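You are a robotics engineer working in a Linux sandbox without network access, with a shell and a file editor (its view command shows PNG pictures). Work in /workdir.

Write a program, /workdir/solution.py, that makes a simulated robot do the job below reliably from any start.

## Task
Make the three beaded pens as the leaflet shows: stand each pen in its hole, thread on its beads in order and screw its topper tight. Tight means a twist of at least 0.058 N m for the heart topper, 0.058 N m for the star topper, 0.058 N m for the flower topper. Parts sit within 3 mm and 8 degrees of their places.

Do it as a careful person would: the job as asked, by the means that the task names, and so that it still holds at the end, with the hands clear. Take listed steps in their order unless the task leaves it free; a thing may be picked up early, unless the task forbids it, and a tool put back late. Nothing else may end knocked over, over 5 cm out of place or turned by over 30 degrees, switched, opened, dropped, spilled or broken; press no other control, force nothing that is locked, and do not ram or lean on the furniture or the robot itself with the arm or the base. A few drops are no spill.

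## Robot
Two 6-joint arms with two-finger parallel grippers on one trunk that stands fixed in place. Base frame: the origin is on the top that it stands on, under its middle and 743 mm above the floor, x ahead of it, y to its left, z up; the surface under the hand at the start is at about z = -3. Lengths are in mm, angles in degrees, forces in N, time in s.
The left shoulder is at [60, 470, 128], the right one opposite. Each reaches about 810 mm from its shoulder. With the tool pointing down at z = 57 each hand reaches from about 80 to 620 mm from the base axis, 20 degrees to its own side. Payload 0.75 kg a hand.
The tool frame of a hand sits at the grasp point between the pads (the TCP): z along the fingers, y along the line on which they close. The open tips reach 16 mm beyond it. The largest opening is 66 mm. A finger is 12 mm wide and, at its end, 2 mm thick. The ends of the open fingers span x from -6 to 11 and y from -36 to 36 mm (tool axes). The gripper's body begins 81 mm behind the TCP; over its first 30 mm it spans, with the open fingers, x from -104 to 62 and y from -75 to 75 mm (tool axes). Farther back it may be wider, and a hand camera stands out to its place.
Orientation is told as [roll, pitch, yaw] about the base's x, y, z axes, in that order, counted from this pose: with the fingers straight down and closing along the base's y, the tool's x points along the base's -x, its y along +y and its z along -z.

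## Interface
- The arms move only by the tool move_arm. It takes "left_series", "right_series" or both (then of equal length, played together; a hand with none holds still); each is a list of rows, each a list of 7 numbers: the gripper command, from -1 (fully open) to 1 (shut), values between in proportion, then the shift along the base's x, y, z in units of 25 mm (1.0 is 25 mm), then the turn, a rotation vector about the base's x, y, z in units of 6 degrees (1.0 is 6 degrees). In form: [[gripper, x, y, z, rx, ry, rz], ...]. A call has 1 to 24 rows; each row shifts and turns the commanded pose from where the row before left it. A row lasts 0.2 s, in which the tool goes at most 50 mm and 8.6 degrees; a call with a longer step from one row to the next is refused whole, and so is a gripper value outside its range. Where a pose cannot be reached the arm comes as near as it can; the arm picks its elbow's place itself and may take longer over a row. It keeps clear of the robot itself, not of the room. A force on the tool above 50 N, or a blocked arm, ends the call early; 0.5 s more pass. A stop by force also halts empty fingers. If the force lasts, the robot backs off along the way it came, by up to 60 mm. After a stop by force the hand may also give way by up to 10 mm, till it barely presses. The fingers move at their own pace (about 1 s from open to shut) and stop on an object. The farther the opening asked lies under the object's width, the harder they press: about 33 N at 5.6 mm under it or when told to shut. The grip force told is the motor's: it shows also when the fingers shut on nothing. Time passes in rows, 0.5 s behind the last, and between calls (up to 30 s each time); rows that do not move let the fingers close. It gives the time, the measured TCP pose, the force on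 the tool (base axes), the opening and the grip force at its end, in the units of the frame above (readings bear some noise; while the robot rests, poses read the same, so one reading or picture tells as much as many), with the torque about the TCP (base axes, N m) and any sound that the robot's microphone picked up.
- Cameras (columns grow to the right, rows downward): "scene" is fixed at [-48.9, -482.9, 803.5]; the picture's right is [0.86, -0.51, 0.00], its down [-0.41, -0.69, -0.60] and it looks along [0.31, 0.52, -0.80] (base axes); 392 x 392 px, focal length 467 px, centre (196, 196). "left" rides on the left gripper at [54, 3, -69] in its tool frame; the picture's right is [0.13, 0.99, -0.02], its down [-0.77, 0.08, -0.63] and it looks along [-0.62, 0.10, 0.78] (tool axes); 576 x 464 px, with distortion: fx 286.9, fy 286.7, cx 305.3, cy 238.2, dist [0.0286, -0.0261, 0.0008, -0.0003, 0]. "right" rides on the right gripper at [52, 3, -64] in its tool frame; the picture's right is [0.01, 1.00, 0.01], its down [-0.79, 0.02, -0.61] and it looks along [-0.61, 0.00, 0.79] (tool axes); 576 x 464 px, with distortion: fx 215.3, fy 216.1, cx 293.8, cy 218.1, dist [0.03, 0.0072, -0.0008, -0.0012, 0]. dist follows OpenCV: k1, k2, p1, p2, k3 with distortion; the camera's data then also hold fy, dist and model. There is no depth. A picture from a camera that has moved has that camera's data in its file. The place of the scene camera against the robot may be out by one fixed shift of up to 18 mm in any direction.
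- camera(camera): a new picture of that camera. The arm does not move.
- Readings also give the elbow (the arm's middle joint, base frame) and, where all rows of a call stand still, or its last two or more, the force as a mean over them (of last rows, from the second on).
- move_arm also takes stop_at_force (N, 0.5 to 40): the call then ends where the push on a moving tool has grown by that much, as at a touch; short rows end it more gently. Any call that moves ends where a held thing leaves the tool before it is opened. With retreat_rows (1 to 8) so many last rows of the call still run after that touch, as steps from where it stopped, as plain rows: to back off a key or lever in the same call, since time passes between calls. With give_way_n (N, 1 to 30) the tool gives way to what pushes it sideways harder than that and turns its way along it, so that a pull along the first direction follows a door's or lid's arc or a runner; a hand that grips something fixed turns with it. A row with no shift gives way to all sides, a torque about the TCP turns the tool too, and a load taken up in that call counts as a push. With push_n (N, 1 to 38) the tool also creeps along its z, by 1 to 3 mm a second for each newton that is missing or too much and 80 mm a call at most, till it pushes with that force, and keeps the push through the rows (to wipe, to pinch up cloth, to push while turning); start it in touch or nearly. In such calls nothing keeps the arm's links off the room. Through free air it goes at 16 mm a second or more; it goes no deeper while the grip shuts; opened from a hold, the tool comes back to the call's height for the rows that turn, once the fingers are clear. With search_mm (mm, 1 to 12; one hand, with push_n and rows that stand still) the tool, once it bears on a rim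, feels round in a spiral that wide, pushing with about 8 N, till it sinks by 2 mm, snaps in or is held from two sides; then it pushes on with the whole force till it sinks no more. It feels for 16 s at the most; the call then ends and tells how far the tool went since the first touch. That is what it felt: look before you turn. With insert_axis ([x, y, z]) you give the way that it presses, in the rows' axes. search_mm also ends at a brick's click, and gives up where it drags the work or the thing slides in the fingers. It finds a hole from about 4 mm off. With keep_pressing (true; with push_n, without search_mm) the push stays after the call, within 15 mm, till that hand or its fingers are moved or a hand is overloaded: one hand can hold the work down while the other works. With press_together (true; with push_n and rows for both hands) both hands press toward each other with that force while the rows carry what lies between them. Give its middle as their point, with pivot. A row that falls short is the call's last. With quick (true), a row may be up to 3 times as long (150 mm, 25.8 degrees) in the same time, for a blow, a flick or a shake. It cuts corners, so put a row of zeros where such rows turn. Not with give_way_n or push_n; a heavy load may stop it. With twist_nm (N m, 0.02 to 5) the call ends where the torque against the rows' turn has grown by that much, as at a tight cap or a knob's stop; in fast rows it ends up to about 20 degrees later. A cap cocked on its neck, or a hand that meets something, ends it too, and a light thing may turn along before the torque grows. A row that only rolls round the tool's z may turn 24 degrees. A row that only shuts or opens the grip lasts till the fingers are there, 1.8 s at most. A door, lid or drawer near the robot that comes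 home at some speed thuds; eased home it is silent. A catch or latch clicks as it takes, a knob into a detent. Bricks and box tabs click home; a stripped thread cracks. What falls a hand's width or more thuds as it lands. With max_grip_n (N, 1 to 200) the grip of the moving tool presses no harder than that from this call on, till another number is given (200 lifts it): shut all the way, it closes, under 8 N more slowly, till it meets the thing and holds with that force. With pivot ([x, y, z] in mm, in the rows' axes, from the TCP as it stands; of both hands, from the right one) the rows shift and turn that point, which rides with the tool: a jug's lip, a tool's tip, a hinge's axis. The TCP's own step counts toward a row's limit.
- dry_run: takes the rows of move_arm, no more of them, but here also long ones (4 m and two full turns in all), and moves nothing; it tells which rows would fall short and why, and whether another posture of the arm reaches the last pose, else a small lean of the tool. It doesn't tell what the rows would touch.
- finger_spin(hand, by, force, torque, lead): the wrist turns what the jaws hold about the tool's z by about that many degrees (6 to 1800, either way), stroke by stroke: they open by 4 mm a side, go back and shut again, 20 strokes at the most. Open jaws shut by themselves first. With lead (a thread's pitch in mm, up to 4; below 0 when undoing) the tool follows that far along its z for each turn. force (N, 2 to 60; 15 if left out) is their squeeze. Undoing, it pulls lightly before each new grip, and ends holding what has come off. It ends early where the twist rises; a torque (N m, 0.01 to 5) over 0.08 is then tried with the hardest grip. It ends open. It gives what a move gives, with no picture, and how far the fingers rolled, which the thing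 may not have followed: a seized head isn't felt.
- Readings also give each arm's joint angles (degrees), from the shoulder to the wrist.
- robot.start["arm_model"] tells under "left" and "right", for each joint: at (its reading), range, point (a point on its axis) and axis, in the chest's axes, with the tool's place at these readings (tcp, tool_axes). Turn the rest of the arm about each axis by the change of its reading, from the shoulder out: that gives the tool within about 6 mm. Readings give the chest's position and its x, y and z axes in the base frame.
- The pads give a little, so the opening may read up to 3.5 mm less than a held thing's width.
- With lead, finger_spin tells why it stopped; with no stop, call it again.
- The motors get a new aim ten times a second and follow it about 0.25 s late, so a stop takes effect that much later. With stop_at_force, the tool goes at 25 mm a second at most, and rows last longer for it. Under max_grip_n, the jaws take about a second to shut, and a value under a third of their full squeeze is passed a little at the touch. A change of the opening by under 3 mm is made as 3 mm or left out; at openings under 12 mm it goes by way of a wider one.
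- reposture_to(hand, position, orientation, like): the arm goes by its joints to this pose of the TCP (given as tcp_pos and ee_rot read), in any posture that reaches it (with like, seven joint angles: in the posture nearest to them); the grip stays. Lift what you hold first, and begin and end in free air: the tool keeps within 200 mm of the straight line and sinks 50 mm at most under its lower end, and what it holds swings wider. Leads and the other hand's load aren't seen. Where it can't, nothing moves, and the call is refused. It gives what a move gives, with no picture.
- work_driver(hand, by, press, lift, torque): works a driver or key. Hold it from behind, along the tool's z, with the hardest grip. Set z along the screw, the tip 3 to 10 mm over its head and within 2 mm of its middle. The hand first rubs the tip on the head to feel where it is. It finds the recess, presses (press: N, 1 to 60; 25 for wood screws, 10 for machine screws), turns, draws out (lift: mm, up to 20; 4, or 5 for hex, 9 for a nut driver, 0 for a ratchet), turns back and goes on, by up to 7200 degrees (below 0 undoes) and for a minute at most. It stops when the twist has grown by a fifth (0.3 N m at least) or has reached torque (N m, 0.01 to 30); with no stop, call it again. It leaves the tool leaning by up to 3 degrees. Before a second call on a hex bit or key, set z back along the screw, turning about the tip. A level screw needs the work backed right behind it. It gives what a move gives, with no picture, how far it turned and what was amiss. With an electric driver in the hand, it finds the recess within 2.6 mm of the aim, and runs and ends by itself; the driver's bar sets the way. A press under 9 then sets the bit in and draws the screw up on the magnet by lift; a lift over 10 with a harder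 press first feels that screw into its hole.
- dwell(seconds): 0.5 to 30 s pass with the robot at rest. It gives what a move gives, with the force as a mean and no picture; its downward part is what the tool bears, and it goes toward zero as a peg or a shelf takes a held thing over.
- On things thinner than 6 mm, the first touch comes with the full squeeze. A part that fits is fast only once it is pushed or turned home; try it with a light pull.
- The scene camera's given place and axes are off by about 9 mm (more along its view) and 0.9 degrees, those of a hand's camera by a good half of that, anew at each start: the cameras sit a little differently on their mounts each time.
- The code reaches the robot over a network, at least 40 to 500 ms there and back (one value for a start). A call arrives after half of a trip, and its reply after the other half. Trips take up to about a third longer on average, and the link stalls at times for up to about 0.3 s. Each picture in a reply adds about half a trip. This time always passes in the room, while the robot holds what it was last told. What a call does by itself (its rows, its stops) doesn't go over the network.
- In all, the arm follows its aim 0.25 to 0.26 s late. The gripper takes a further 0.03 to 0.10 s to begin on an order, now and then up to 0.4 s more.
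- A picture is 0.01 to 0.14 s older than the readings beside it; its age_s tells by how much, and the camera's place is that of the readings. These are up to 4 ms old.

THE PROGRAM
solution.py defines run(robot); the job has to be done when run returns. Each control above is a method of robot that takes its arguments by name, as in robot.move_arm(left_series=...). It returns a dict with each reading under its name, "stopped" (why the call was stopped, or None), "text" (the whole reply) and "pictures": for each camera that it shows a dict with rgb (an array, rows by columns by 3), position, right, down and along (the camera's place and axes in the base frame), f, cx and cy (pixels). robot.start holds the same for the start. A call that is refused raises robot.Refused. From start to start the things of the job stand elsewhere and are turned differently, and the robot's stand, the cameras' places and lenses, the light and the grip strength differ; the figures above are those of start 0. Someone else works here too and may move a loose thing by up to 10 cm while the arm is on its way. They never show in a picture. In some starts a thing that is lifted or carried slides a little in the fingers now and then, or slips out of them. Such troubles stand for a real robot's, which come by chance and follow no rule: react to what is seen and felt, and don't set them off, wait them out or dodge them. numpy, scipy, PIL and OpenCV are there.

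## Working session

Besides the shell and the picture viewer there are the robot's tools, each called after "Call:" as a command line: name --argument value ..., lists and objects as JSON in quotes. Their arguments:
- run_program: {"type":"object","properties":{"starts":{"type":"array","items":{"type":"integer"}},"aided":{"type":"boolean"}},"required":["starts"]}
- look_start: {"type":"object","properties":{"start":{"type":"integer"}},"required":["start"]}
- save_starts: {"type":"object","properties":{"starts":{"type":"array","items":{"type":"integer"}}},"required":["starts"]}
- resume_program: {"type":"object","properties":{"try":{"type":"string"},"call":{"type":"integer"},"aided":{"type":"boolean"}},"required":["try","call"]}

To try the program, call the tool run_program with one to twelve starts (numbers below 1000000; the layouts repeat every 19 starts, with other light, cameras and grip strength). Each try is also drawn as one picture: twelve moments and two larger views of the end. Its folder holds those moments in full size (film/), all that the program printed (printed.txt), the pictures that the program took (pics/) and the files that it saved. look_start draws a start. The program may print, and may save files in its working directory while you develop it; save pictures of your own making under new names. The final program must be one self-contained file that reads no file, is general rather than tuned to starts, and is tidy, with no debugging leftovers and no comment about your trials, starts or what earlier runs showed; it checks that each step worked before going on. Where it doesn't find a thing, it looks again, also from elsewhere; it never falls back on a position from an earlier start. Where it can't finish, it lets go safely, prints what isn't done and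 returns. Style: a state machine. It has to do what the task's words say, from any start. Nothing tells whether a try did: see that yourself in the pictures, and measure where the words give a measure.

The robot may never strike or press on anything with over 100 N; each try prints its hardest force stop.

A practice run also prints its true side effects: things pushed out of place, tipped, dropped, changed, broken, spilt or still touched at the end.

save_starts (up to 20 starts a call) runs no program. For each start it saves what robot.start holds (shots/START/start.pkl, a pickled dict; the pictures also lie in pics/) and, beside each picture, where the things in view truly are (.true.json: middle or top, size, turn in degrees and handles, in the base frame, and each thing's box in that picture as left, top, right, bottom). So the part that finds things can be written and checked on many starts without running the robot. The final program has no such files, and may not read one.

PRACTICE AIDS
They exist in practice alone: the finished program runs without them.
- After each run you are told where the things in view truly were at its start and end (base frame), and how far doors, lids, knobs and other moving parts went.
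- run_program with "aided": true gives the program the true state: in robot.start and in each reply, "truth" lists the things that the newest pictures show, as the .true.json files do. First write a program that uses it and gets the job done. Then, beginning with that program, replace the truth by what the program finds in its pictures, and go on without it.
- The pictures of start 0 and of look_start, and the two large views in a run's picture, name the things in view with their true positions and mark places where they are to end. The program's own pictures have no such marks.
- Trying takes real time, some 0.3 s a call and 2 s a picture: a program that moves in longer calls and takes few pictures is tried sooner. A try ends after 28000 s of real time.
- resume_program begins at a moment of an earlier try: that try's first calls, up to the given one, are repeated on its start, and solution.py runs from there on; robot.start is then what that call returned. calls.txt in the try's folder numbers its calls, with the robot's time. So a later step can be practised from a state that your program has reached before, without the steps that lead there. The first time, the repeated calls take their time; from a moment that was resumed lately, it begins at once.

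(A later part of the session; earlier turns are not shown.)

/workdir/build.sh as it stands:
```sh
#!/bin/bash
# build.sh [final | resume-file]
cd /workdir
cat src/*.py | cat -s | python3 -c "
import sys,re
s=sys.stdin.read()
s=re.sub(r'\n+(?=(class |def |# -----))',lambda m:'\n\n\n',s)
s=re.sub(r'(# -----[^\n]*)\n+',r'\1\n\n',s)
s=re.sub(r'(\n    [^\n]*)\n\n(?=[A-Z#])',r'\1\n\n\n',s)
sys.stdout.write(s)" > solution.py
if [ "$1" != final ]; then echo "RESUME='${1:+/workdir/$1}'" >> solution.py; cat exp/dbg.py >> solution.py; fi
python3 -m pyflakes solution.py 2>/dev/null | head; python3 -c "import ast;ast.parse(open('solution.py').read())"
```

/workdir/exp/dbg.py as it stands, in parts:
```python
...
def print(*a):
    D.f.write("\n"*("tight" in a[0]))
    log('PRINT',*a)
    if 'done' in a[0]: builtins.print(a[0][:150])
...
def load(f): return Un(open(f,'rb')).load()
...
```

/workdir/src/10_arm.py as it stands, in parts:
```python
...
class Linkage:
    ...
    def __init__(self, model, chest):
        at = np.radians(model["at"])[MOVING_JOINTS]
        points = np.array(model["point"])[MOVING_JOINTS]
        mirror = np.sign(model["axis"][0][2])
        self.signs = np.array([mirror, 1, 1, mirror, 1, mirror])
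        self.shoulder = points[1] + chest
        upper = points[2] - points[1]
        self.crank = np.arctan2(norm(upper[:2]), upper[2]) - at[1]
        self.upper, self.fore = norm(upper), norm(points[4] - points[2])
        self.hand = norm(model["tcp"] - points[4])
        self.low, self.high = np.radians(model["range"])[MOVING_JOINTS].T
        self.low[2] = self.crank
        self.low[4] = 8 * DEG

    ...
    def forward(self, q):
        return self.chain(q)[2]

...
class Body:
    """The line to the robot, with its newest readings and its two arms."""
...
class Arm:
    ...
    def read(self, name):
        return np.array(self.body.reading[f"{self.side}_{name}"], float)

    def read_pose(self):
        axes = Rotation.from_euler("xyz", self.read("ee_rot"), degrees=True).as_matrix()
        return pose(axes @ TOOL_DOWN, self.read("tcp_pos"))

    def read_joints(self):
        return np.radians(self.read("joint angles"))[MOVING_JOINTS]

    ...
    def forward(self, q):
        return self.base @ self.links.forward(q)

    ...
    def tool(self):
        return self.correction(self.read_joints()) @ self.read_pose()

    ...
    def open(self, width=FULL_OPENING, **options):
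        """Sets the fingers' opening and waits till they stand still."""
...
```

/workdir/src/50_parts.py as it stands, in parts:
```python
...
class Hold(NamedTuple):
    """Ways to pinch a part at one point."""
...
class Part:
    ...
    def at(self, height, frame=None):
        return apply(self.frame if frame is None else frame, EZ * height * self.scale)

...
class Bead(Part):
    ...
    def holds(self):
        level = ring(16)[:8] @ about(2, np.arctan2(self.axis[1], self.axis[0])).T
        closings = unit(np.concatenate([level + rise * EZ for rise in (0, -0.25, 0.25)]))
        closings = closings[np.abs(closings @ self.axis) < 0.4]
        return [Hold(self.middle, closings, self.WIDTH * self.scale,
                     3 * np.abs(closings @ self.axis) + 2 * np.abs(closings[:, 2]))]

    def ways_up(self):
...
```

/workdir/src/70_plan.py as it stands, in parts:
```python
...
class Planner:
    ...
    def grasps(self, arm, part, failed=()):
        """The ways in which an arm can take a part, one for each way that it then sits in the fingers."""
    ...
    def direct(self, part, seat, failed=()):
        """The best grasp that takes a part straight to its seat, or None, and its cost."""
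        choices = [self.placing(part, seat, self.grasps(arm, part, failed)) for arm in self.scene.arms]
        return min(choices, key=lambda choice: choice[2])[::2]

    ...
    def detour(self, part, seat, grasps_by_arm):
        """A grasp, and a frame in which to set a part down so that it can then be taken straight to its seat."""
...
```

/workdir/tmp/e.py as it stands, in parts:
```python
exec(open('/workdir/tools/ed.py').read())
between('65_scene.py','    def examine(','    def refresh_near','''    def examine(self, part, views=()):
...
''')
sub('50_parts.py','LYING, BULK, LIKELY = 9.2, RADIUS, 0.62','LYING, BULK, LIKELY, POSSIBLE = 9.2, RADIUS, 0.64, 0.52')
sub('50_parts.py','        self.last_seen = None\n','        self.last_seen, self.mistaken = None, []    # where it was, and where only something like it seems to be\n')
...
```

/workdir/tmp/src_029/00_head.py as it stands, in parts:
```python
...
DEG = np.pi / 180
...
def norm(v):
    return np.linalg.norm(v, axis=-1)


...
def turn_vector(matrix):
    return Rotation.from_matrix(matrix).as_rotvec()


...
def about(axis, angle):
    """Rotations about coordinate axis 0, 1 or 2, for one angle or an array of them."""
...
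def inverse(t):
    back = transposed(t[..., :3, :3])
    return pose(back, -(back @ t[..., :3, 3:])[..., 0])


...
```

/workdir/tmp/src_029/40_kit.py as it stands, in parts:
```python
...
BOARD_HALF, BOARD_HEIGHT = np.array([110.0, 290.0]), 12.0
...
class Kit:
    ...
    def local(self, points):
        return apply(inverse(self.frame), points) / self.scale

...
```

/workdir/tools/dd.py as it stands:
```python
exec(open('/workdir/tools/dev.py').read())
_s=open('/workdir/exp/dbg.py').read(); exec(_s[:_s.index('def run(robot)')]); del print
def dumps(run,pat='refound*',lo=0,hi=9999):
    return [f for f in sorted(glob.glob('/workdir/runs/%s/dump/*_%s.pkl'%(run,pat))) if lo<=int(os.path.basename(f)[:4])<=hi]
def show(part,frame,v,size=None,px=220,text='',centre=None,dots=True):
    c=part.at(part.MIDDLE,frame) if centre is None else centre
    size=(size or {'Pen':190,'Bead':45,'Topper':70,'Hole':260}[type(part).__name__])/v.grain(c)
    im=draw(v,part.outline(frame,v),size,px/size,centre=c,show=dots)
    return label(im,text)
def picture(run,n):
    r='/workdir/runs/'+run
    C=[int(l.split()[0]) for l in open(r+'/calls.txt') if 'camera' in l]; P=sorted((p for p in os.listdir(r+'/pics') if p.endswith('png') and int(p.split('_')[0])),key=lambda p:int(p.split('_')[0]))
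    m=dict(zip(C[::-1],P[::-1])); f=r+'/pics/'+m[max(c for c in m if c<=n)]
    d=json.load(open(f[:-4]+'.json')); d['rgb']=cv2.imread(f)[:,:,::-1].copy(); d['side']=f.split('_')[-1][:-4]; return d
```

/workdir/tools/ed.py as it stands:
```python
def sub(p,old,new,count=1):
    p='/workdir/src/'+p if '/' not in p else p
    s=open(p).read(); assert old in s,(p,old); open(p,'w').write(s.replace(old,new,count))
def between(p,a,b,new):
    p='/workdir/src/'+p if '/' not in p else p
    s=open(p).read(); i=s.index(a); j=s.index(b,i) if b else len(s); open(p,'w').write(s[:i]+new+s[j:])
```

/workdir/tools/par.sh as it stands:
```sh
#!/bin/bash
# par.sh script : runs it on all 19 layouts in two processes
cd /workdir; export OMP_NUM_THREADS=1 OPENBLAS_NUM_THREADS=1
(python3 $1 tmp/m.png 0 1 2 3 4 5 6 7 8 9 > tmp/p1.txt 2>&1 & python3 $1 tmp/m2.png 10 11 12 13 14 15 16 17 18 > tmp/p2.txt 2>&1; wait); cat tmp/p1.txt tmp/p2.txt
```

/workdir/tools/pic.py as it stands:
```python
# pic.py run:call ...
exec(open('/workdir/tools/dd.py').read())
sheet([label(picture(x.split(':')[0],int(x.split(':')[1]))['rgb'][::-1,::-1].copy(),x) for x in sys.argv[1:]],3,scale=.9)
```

View /workdir/tmp/m.png

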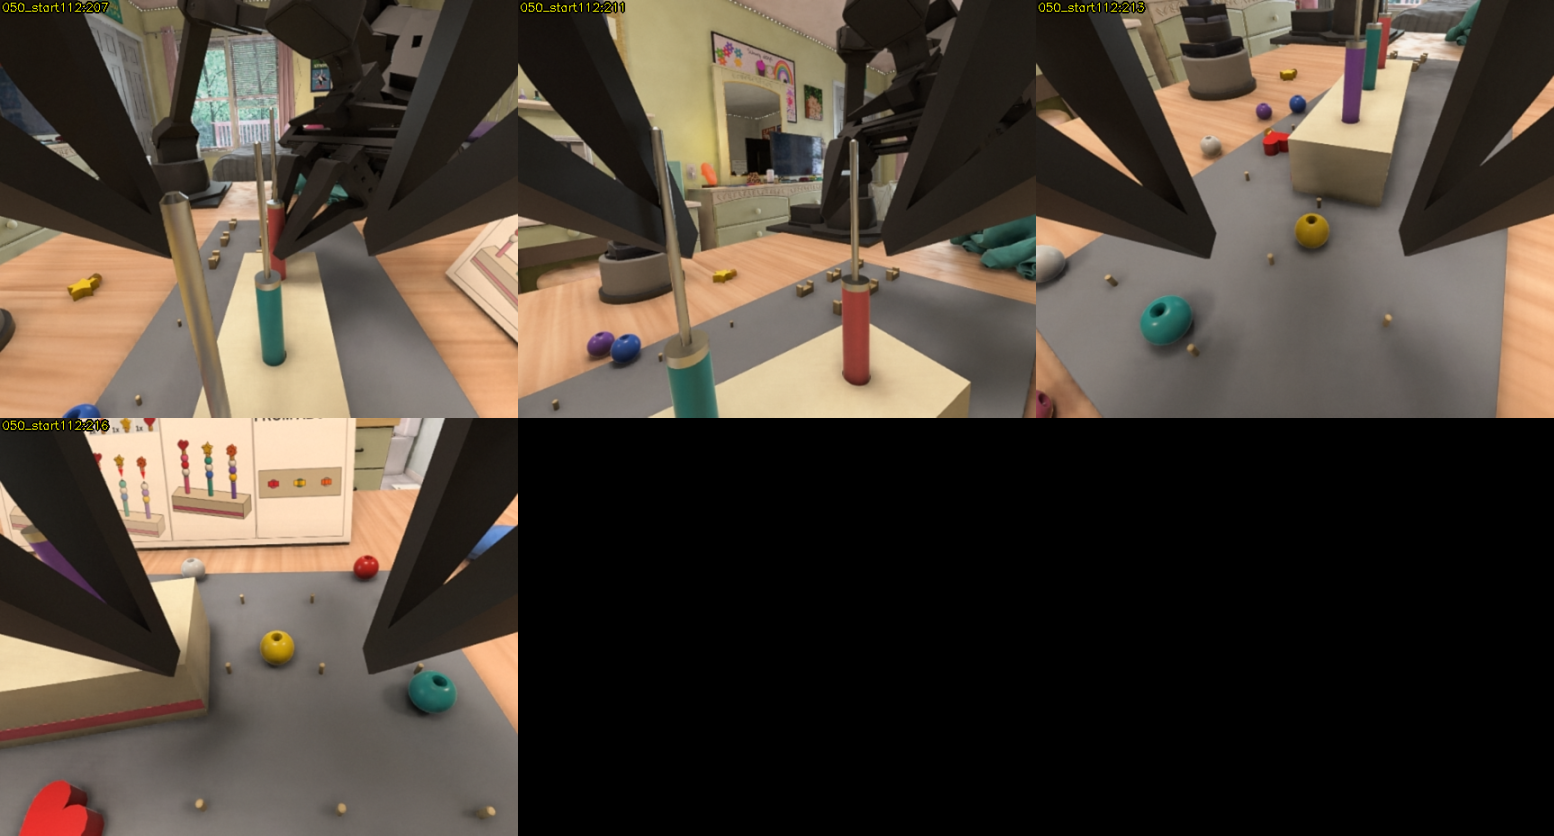

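```bash
cd /workdir && python3 - <<'EOF'
exec(open('tools/ed.py').read())
sub('10_arm.py','np.arctan2(norm(upper[:2]), upper[2]) - at[1]','np.arctan2(upper @ about(2, mirror * at[0])[:, 0], upper[2]) - at[1]')
EOF
cat > tmp/t.py <<'EOF'
exec(open('tools/dd.py').read())
for f in sorted(glob.glob('shots/*/start.pkl'),key=lambda f:int(f.split('/')[1])):
    s=pickle.load(open(f,'rb'))
    class R: start=s
    b=Body(R)
    print(f.split('/')[1],*['| %.1f crank %.2f %.1f %.1f %.1f err %.1f %.2f tcp %s'%(a.read_joints()[1]/DEG,a.links.crank/DEG,a.links.upper,a.links.fore,a.links.hand,norm((a.links.forward(a.read_joints())-a.read_pose())[:3,3]),norm(turn_vector((inverse(a.links.forward(a.read_joints()))@a.read_pose())[:3,:3]))/DEG,a.read_pose()[:3,3].round()) for a in b.arms])
EOF
python3 tmp/t.py
```

```text
0 | 27.4 crank 11.22 305.9 300.0 199.7 err 0.5 0.04 tcp [344.  84. 237.] | 4.7 crank 11.23 305.8 299.9 199.8 err 0.6 0.13 tcp [ 382. -266.  238.]
1 | 29.8 crank 11.22 305.8 300.1 199.7 err 0.6 0.08 tcp [347.  74. 234.] | -3.5 crank 11.23 305.9 300.0 199.7 err 0.2 0.04 tcp [ 370. -338.  262.]
2 | -2.9 crank 11.23 305.9 300.0 199.8 err 0.5 0.10 tcp [397. 471. 286.] | -8.6 crank 11.23 305.9 300.0 199.7 err 0.4 0.10 tcp [ 306. -287.  289.]
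3 | 33.7 crank 11.22 305.9 300.0 199.8 err 0.5 0.08 tcp [349.  62. 234.] | 3.1 crank 11.22 305.9 299.9 199.7 err 0.5 0.16 tcp [ 298. -192.  290.]
4 | 8.4 crank 11.22 305.9 300.0 199.7 err 0.8 0.10 tcp [315. 162. 236.] | 12.2 crank 11.22 305.8 300.0 199.7 err 0.6 0.13 tcp [ 320. -154.  287.]
5 | 0.5 crank 11.23 305.9 299.9 199.7 err 0.2 0.13 tcp [340. 246. 262.] | 27.2 crank 11.22 305.9 300.0 199.8 err 0.5 0.11 tcp [345. -83. 230.]
6 | 19.9 crank 11.23 305.9 300.0 199.7 err 0.4 0.12 tcp [335. 117. 258.] | -0.4 crank 11.22 305.9 300.1 199.7 err 0.2 0.15 tcp [ 290. -204.  272.]
7 | 23.2 crank 11.23 305.9 300.0 199.7 err 0.2 0.10 tcp [281.  75. 283.] | 6.0 crank 11.22 305.9 300.0 199.7 err 0.5 0.11 tcp [ 404. -293.  238.]
8 | 26.1 crank 11.22 305.9 300.0 199.7 err 0.6 0.12 tcp [344.  88. 235.] | -2.0 crank 11.22 305.9 300.0 199.7 err 0.7 0.04 tcp [ 331. -256.  272.]
9 | 13.5 crank 11.22 305.9 300.0 199.8 err 0.4 0.11 tcp [326. 140. 230.] | 7.9 crank 11.22 305.8 300.0 199.7 err 0.4 0.12 tcp [ 314. -164.  232.]
10 | 4.7 crank 11.23 305.9 300.0 199.7 err 0.4 0.15 tcp [305. 181. 260.] | 22.3 crank 11.23 305.9 300.0 199.8 err 0.8 0.19 tcp [280. -75. 274.]
11 | 20.1 crank 11.22 305.9 300.0 199.7 err 0.4 0.10 tcp [337. 111. 232.] | 9.1 crank 11.23 305.9 299.9 199.8 err 0.5 0.04 tcp [ 317. -158.  233.]
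12 | 20.8 crank 11.23 305.9 300.0 199.7 err 0.4 0.09 tcp [338. 108. 231.] | 5.4 crank 11.23 305.9 299.9 199.7 err 0.5 0.04 tcp [ 307. -177.  260.]
13 | 40.1 crank 11.22 305.8 300.0 199.7 err 0.5 0.07 tcp [352.  46. 230.] | 4.3 crank 11.23 305.9 300.0 199.7 err 0.2 0.05 tcp [ 378. -263.  232.]
14 | 33.1 crank 11.21 305.9 300.0 199.7 err 0.5 0.04 tcp [349.  65. 234.] | 8.0 crank 11.22 305.9 300.0 199.7 err 0.5 0.15 tcp [ 311. -170.  278.]
15 | 32.0 crank 11.21 305.9 300.1 199.8 err 0.7 0.14 tcp [348.  66. 228.] | 1.0 crank 11.22 305.9 300.0 199.8 err 0.6 0.15 tcp [ 384. -308.  229.]
16 | 25.4 crank 11.22 305.9 300.0 199.7 err 0.8 0.07 tcp [283.  64. 270.] | 8.4 crank 11.22 305.9 300.1 199.7 err 0.4 0.09 tcp [ 315. -161.  234.]
17 | -4.0 crank 11.23 305.9 300.0 199.7 err 0.3 0.11 tcp [395. 470. 204.] | -9.7 crank 11.23 305.9 300.0 199.8 err 0.8 0.07 tcp [ 290. -302.  347.]
18 | 25.1 crank 11.22 305.9 300.0 199.7 err 0.8 0.15 tcp [342.  92. 236.] | 12.1 crank 11.23 305.9 300.0 199.7 err 0.4 0.11 tcp [ 323. -146.  238.]
19 | 17.6 crank 11.21 305.9 300.0 199.7 err 0.6 0.06 tcp [332. 122. 237.] | 5.1 crank 11.22 305.9 300.0 199.7 err 0.6 0.15 tcp [ 377. -254.  238.]
20 | 33.1 crank 11.22 305.9 300.0 199.7 err 0.6 0.10 tcp [289.  28. 234.] | -10.0 crank 11.23 305.9 300.0 199.8 err 0.2 0.06 tcp [ 300. -291.  288.]
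21 | -3.4 crank 11.22 305.8 300.1 199.7 err 0.6 0.10 tcp [396. 471. 273.] | -8.1 crank 11.22 305.9 300.1 199.7 err 0.5 0.06 tcp [ 336. -324.  275.]
22 | 29.9 crank 11.23 305.8 300.1 199.7 err 0.4 0.12 tcp [347.  74. 234.] | 6.8 crank 11.23 305.9 300.0 199.7 err 0.6 0.11 tcp [ 377. -240.  235.]
23 | 14.3 crank 11.23 305.9 300.0 199.8 err 0.1 0.02 tcp [327. 136. 235.] | 10.5 crank 11.22 305.9 300.0 199.7 err 0.4 0.09 tcp [ 320. -153.  236.]
38 | 22.4 crank 11.22 305.9 300.0 199.8 err 0.4 0.09 tcp [281.  73. 268.] | 12.1 crank 11.21 305.9 300.1 199.7 err 0.4 0.14 tcp [ 323. -146.  238.]
39 | 33.3 crank 11.22 305.9 300.0 199.7 err 0.6 0.13 tcp [349.  64. 234.] | -0.8 crank 11.23 305.9 300.1 199.7 err 0.5 0.13 tcp [ 380. -324.  255.]
57 | 20.5 crank 11.22 305.9 300.1 199.7 err 0.9 0.09 tcp [277.  85. 283.] | 1.0 crank 11.23 305.9 300.0 199.7 err 0.3 0.16 tcp [ 295. -197.  264.]
76 | 17.4 crank 11.22 305.9 300.0 199.7 err 0.4 0.03 tcp [331. 128. 264.] | 12.4 crank 11.23 305.9 300.0 199.8 err 0.6 0.14 tcp [ 323. -145.  238.]
95 | 21.4 crank 11.23 305.9 300.0 199.8 err 0.5 0.05 tcp [336. 114. 270.] | 10.0 crank 11.23 305.9 300.0 199.8 err 0.7 0.15 tcp [ 316. -163.  283.]
```

```bash
cd /workdir && cat > tmp/t.py <<'EOF'
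exec(open('tools/dd.py').read())
job,_=load(dumps('050_start115','S_TAKE',409,409)[0])
sc=job.scene; p=job.part
print(p.middle,p.axis,sc.kit.local(p.middle),BOARD_HALF,sc.kit.scale,sc.kit.table,sc.kit.board)
d=norm(sc.heaps[:,:3]-p.middle)
print(sc.heaps[np.argsort(d)[:8]],np.sort(d)[:8])
EOF
python3 tmp/t.py; python3 tools/pic.py 050_start115:409 050_start115:414 050_start115:421 050_start115:450; cat src/40_kit.py
```

```text
[ 416.3 -318.6    6.6] [-0.7 -0.6  0.4] [ 120.  -267.3  -44.5] [110. 290.] 0.95180608745861 -2.431149977395606 8.990523072107713
[[ 420.  -440.     7.6   16. ]
 [ 420.  -440.    27.6   16. ]
 [ 440.  -440.     7.6   16. ]
 [ 440.  -440.    27.6   16. ]
 [ 420.  -440.    47.6   16. ]
 [ 460.  -440.     7.6   16. ]
 [ 420.  -460.     7.6   16. ]
 [ 400.  -460.     7.6   16. ]] [121.4 123.2 123.7 125.5 128.2 129.  141.4 142.3]
# --------------------------------------------------------------------------- the board and the stand

HOLE_PITCH, HOLE_RADIUS = 68.0, 6.2
STAND_HALF, STAND_HEIGHT = np.array([32.0, 105.0]), 42.0
BOARD_HALF, BOARD_HEIGHT = np.array([110.0, 290.0]), 12.0
BOARD_PINS = [*itertools.product((-65, 0, 65), (-150, -203, -256)), *itertools.product((-82,), (-60, 0, 60))]


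def hole_rays(view):
    """Rays to the dark spots that have a hole's size at about the stand's height."""
    light = cv2.GaussianBlur(view.rgb.max(2), (0, 0), 0.8)
    around = cv2.morphologyEx(light, cv2.MORPH_CLOSE, np.ones((31, 31), np.uint8))
    _, labels, stats, centres = cv2.connectedComponentsWithStats((light < 0.5 * around).astype(np.uint8))
    likely = (stats[:, 4] > 8) & (stats[:, 4] < 900) & view.shows(centres) & (view.rays(centres)[:, 2] < -0.4)
    for label in np.flatnonzero(likely):
        spot = view.on_plane(np.argwhere(labels == label)[:, ::-1], 50 * EZ)
        widths = 4 * np.sqrt(np.abs(np.linalg.eigvalsh(np.cov(spot[:, :2].T))))
        if 8.5 < widths.min() and widths.max() < 16:
            yield view.place, unit(spot.mean(0) - view.place), spot.mean(0)


def stand_outline(eye):
    holes = [circle(eye, EY * k * HOLE_PITCH, HOLE_RADIUS, 16) for k in (1, 0, -1)]
    foot, facing = rectangle(eye, STAND_HALF, 0.6 - STAND_HEIGHT, 6)
    return Outline.joined([*holes, rectangle(eye, STAND_HALF, 0, 16)[0], foot.only(facing)])


class Kit:
    """Where the stand and its board are. The frame lies on the stand, at its middle hole."""

    def __init__(self, views):
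        holes = self.find_holes(views)
        along = holes[0] - holes[2]
        self.frame = pose(about(2, np.arctan2(-along[0], along[1])), holes.mean(0))
        self.scale = norm(along) / 2 / HOLE_PITCH
        fit = Fit(views, self.outline, [2, 2, 2, 0.01, 0.01, 0.02, 0.01])
        if fit.share < 0.6:
            raise Setback("the stand does not match its pictures")
        self.frame, self.scale = nudged(self.frame, fit.values), self.scale + fit.values[6]
        self.board_frame = self.frame @ pose(place=-EZ * STAND_HEIGHT * self.scale)

    @staticmethod
    def find_holes(views):
        found = [ray for view in views for ray in hole_rays(view)]
        if len(found) < 6:
            raise Setback("the stand's holes are not to be seen")
        origins, rays, spots = np.moveaxis(found, 1, 0)
        near, holes = norm(spots[:, None] - spots) < 12, []
        while near.sum(1).max() >= 2 and len(holes) < 8:
            group = near[near.sum(1).argmax()].copy()
            holes.append(meet(origins[group], rays[group]))
            near[group] = near[:, group] = False
        for three in itertools.combinations(holes, 3):
            a, b, c = sorted(three, key=lambda hole: -hole[1])
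            if norm(a + c - 2 * b) < 8 and abs(norm(a - c) / 2 / HOLE_PITCH - 1) < 0.15:
                return np.array([a, b, c])
        raise Setback("the stand's holes are not to be seen")

    def outline(self, values, view):
        frame, scale = nudged(self.frame, values), self.scale + values[6]
        board, facing = rectangle(eye_in(frame, scale, view), BOARD_HALF, -STAND_HEIGHT - 0.4, 16)
        board = board.placed(frame, scale)
        return Outline.joined([stand_outline(eye_in(frame, scale, view)).placed(frame, scale),
                               board.only(~facing & ~self.hides(view.place, board.points))])

    def tune_colours(self, arm, views):
        """Sets a camera's gains to show the board as a middle grey, and its paints to differ from the table."""
        spots = self.spot(np.random.default_rng(0).uniform(-1, 1, (900, 3)) * [190, 380, 0])
        spots[:, 2] = self.floor(spots)
        views = [view for view in views if view.arm is arm]
        colours = np.array([view.colours(view.project(spots)) for view in views]) / arm.gains
        seen = np.array([view.shows(view.project(spots)) & ~self.hides(view.place, spots) for view in views])
        board, table = (np.median(colours[seen & (spots[:, 2] == level)], 0) for level in (self.board, self.table))
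        arm.gains, arm.clarity = (0.5 / board).astype(np.float32), 1 - 0.7 * ramp(board.max(), 190, 60)
        arm.table_colour = table * arm.gains
        hue, saturation, _ = hsv(arm.table_colour)
        for paint in WOODY_PAINTS:
            middle, tolerance, pale = arm.palette[paint, :3]
            if abs((hue - middle + 180) % 360 - 180) < tolerance + 5:
                arm.palette[paint, 2] = max(pale, saturation + 0.08)

    def level(self):
        """Takes the stand's top as level. Returns the small turn that this means for all else."""
        change = turned(np.eye(4), swing(self.frame[:3, 2], EZ), self.frame[:3, 3])
        self.frame, self.board_frame = change @ self.frame, change @ self.board_frame
        return change

    @property
    def top(self):
        return self.frame[2, 3]

    @property
    def board(self):
        return self.top - STAND_HEIGHT * self.scale

    @property
    def table(self):
        return self.board - BOARD_HEIGHT * self.scale

    def spot(self, local):
        return apply(self.frame, np.multiply(local, self.scale))

    def local(self, points):
        return apply(inverse(self.frame), points) / self.scale

    def stand_box(self, margin=0.0):
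        half = np.r_[STAND_HALF, STAND_HEIGHT] * self.scale
        return self.frame @ pose(place=-EZ * half[2]), half + margin

    def board_box(self):
        return self.board_frame @ pose(place=-EZ * 50), np.r_[BOARD_HALF * self.scale, 50]

    def pin_balls(self):
        pins = np.concatenate([ball_row([x, y, 2], [x, y, 8.5], 1.6, 3) for x, y in BOARD_PINS])
        return moved_balls(self.board_frame, pins * self.scale)

    def hides(self, eye, points):
        return Room(boxes=[self.stand_box(2)]).hides(eye, points)

    def floor(self, points):
        """The height of the surface at the places of points."""
        over = [np.all(np.abs(apply(inverse(frame), points)[..., :2]) < half * self.scale, -1)
                for frame, half in ((self.frame, STAND_HALF), (self.board_frame, BOARD_HALF))]
        return np.select(over, [self.top, self.board], self.table)
```

View /workdir/tmp/m.png

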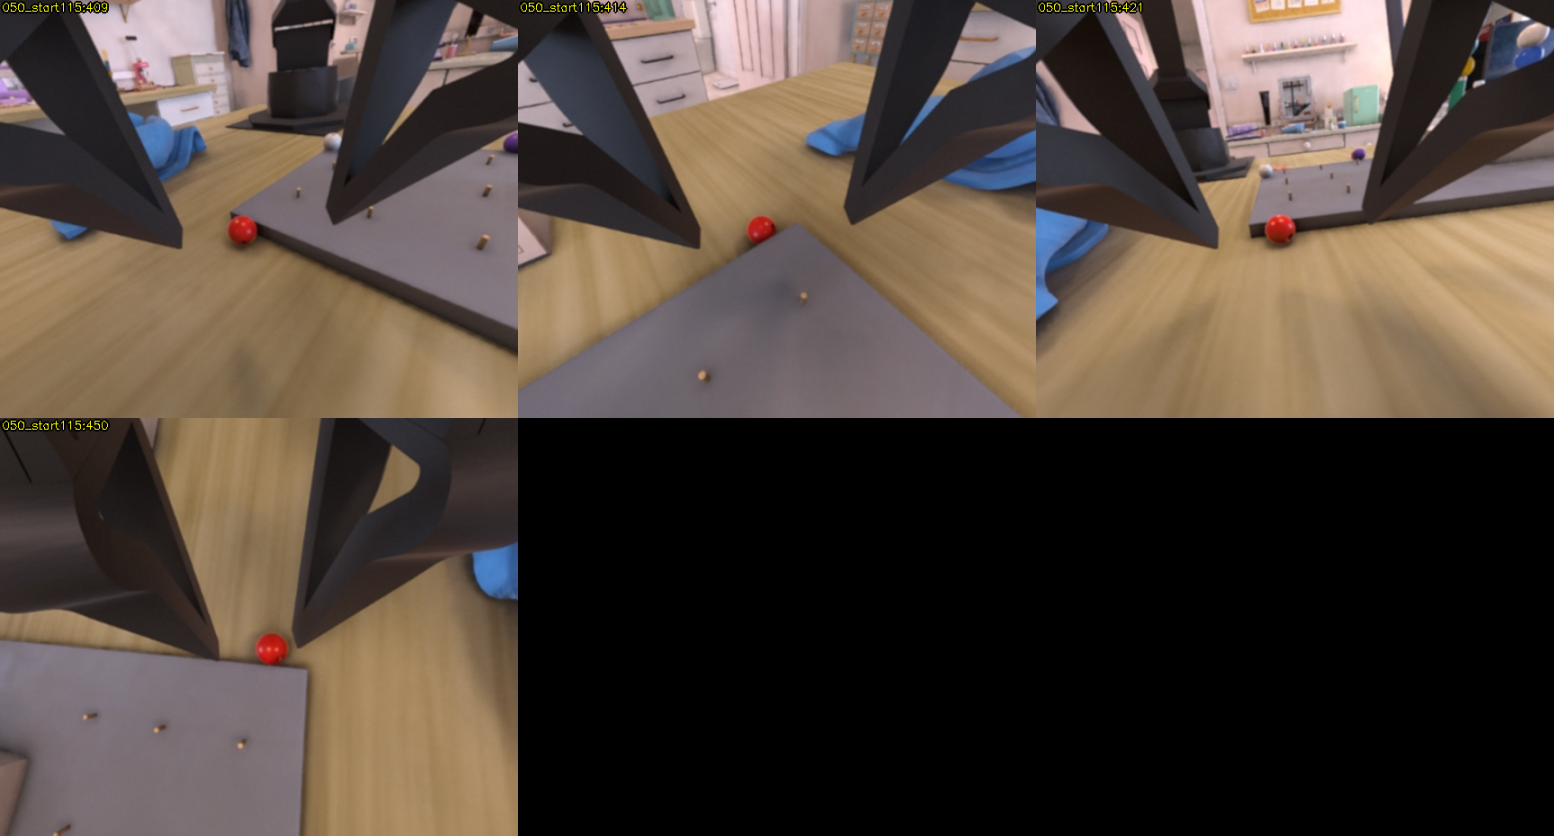

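```bash
cd /workdir && cat tools/t_nograsp.py; python3 - <<'EOF'
exec(open('tools/ed.py').read())
sub('50_parts.py','''        closings = closings[np.abs(closings @ self.axis) < 0.4]
        return [Hold(self.middle, closings, self.WIDTH * self.scale,
                     3 * np.abs(closings @ self.axis) + 2 * np.abs(closings[:, 2]))]
''','''        askew = np.interp(np.abs(closings @ self.axis), [0, 0.4, 0.5, 1], [0, 1.2, 4, 5])
        return [Hold(self.middle, closings, self.WIDTH * self.scale, askew + 2 * np.abs(closings[:, 2]))]
''')
EOF
./build.sh; cat > tmp/t.py <<'EOF'
exec(open('tools/dd.py').read())
for f in dumps('050_start115','S_TAKE',409,446):
    job,_=load(f)
    sc=job.scene; p=job.part; pl=job.planner; t=time.time()
    g,c=pl.direct(p,job.build.seat)
    print(p.axis,c,g and (g.cost,g.hold[:3,2],g.tool[:3,1]),time.time()-t)
    if c>6:
        g,fr=pl.detour(p,job.build.seat,[pl.grasps(a,p) for a in job.arms]); print('   detour',g and (g.cost,g.hold[:3,2],g.tool[:3,1],fr[:3,3]),time.time()-t)
EOF
python3 tmp/t.py
```

```text
exec(open('/workdir/tools/dev.py').read())
for k in map(int,sys.argv[2:]):
    sc,rec,V,T=scene_of(k); pl=Planner(sc); rng=np.random.default_rng(k); out=[]; n=0
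    for part in sc.parts:
        home=part.frame; c=part.middle
        for _ in range(6):
            while True:
                s=c+np.r_[unit(rng.normal(size=2))*rng.uniform(20,100),0]; s[2]=sc.kit.floor(s)
                fr=part.set_on(about(2,rng.uniform(0,7))@(np.eye(3) if isinstance(part,Bead) else about(0,np.pi/2)),s)
                if sc.room([part]).clearance(part.balls(shifted(fr,EZ)))>0: break
            part.frame=fr; n+=1
            if not any(pl.grasps(a,part) for a in sc.arms): out.append('%s %s st%s'%(part,part.middle.round().astype(int),sc.kit.local(part.middle).round().astype(int)[:2]))
        part.frame=home
        if not isinstance(part,Topper): part.frame=None
    print(k,n,out,flush=True)
[-0.7 -0.6  0.4] 5.79836594215625 (np.float64(4.524748137293927), array([ 0.7, -0.6, -0.2]), array([ 0.1,  1. , -0. ])) 0.032015323638916016
[-0.7 -0.6  0.4] 5.638795194226004 (np.float64(4.410250324149963), array([ 0.7, -0.7, -0.3]), array([0., 1., 0.])) 0.02966928482055664
[-0.6 -0.7  0.4] 6.756708467211524 (np.float64(5.375472448680819), array([ 0.8, -0.7,  0. ]), array([ 0.1, -1. , -0. ])) 0.0319514274597168
   detour (np.float64(5.620846698987238), array([ 0.6, -0.5, -0.6]), array([-0.1,  1. ,  0.2]), array([155. , 135. ,   6.9])) 3.5770456790924072
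[-0.7 -0.6  0.4] 6.757115587312059 (np.float64(5.391334769703762), array([ 0.8, -0.7,  0. ]), array([-0.1, -1. , -0. ])) 0.029585838317871094
   detour (np.float64(5.261408771631169), array([-0.7,  0.7, -0.1]), array([-0.1, -1. ,  0. ]), array([155. , 135. ,   6.9])) 4.565593004226685
[-0.7 -0.6  0.4] 5.7566962705458025 (np.float64(4.486102153460337), array([ 0.7, -0.6, -0.2]), array([ 0.1,  1. , -0. ])) 0.030246257781982422
[-0.7 -0.6  0.4] 5.643329242360073 (np.float64(4.402060937631054), array([ 0.7, -0.6, -0.3]), array([ 0.,  1., -0.])) 0.02857232093811035
[-0.6 -0.7  0.4] 6.779322887417138 (np.float64(5.34817637056069), array([ 0.8, -0.7,  0. ]), array([ 0., -1., -0.])) 0.030971765518188477
   detour (np.float64(5.589403993974988), array([ 0.6, -0.5, -0.6]), array([-0. ,  1. ,  0.2]), array([155. , 135. ,   6.9])) 4.135141134262085
[-0.7 -0.5  0.4] 3.905700948511917 (np.float64(2.293871292785502), array([ 1. , -0.2, -0.2]), array([-0.2,  0.9,  0.2])) 0.029123783111572266
```

```bash
cd /workdir && sed -i 's/(np.eye(3) if isinstance(part,Bead) else/(about(0,rng.choice([0,1.1,1.57])) if isinstance(part,Bead) else/; s/for _ in range(6):/for _ in range(8):/' tools/t_nograsp.py; time tools/par.sh tools/t_nograsp.py | cut -c1-400
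```

```text
0 120 ['teal pen [213 232   5] st[-125  248]', 'star topper [206  75   4] st[-126  101]']
1 120 []
2 120 ['pink pen [224 123  17] st[-15 169]', 'pink pen [124 200   5] st[-123  241]', 'purple pen [231  79  17] st[ -4 124]', 'star topper [111  82   5] st[-127  118]']
3 120 ['pink pen [262 139  16] st[-41 132]', 'purple pen [172 143   4] st[-127  142]']
4 120 ['pink pen [265 195  15] st[ -8 114]']
5 120 []
6 120 ['pink pen [209 275  -1] st[-120  254]']
7 120 []
8 120 []
9 120 ['pink pen [258 266   7] st[-51 235]', 'teal pen [293 338  -5] st[-14 305]']
10 120 ['purple pen [230 144  -1] st[-119  103]']
11 120 ['purple bead [ 392 -412    5] st[  32 -399]']
12 120 ['pink pen [293 145  12] st[-19 127]', 'pink pen [287 253  12] st[-21 239]']
13 120 ['pink pen [317  23  13] st[ -8 127]']
14 120 ['pink pen [184 166   4] st[-120  127]', 'teal pen [187 264   4] st[-122  228]']
15 120 ['pink pen [239 220  10] st[-14 241]', 'pink pen [229 152  10] st[-31 172]', 'star topper [142  61  -2] st[-127   87]']
16 120 []
17 120 ['teal pen [181 204  -4] st[-118  234]']
18 120 ['pink pen [206 237   4] st[-119  179]']
real	3m18.084s
user	6m1.954s
sys	0m0.611s
```

```bash
cd /workdir && cat runs/02[2-9]*/log.txt runs/03[0-3]*/log.txt runs/050*/log.txt | grep PRINT | grep -v "tight at\|done" | sed 's/.*PRINT //; s/\(pink\|purple\|teal\|white\|red\|blue\|yellow\|heart\|star\|flower\) //; s/row [0-9]*//' | cut -c1-110 | sort | uniq -c | sort -rn; ./build.sh
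```

```text
     60 locate: the right arm finds no free way
     42 take: the fingers do not get down to the bead
     42 face: the left arm finds no free way
     38 face: the right arm finds no free way
     29 tighten: the fingers do not get down round the topper
     27 take: the fingers do not get down to the topper
     24 fit: the bead has turned in the fingers
     17 locate: the bead is no longer where it was
     14 tighten: the left arm cannot reach there
     13 take: the bead does not come free
     12 take: no hand can get at the topper
     11 review: the stand is not where it was
      8 tighten: the pen is not where it was
      7 take: no hand can get at the bead
      7 seek: the bead is nowhere to be seen
      7 locate: the bead has to be looked for anew
      7 fit: the pen is not where it was
      7 fit: the bead does not go onto its seat
      6 tighten: the right arm finds no free way
      6 set_down: there is no place to set the bead down
      6 locate: the topper has to be looked for anew
      6 face: the pen is not where it was
      5 check: the stand is not where it was
      4 tighten: the topper is no longer where it was
      4 take: the topper is no longer where it was
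      4 take: the bead is no longer where it was
      4 check: the bead is not in its place
      3 take: the fingers have missed the topper
      3 seek: the topper is nowhere to be seen
      3 check: the topper is not in its place
      2 fit: the topper has turned in the fingers
      1 take: the topper does not come free
      1 take: the left arm finds no free way
      1 set_down: the robot stopped: stopped in  (right hand): the force on the tool passed its limit at 69 N (the rea
      1 set_down: the robot stopped: stopped in  (right hand): the force on the tool passed its limit at 52 N (the rea
      1 locate: the topper is no longer where it was
      1 fit: the topper does not go onto its seat
      1 fit: the stand is not where it was
      1 fit: the robot stopped: stopped in  (right hand): the force on the tool passed its limit at 50 N (the readings
      1 finish: the right arm finds no free way
      1 finish: the left arm finds no free way
```

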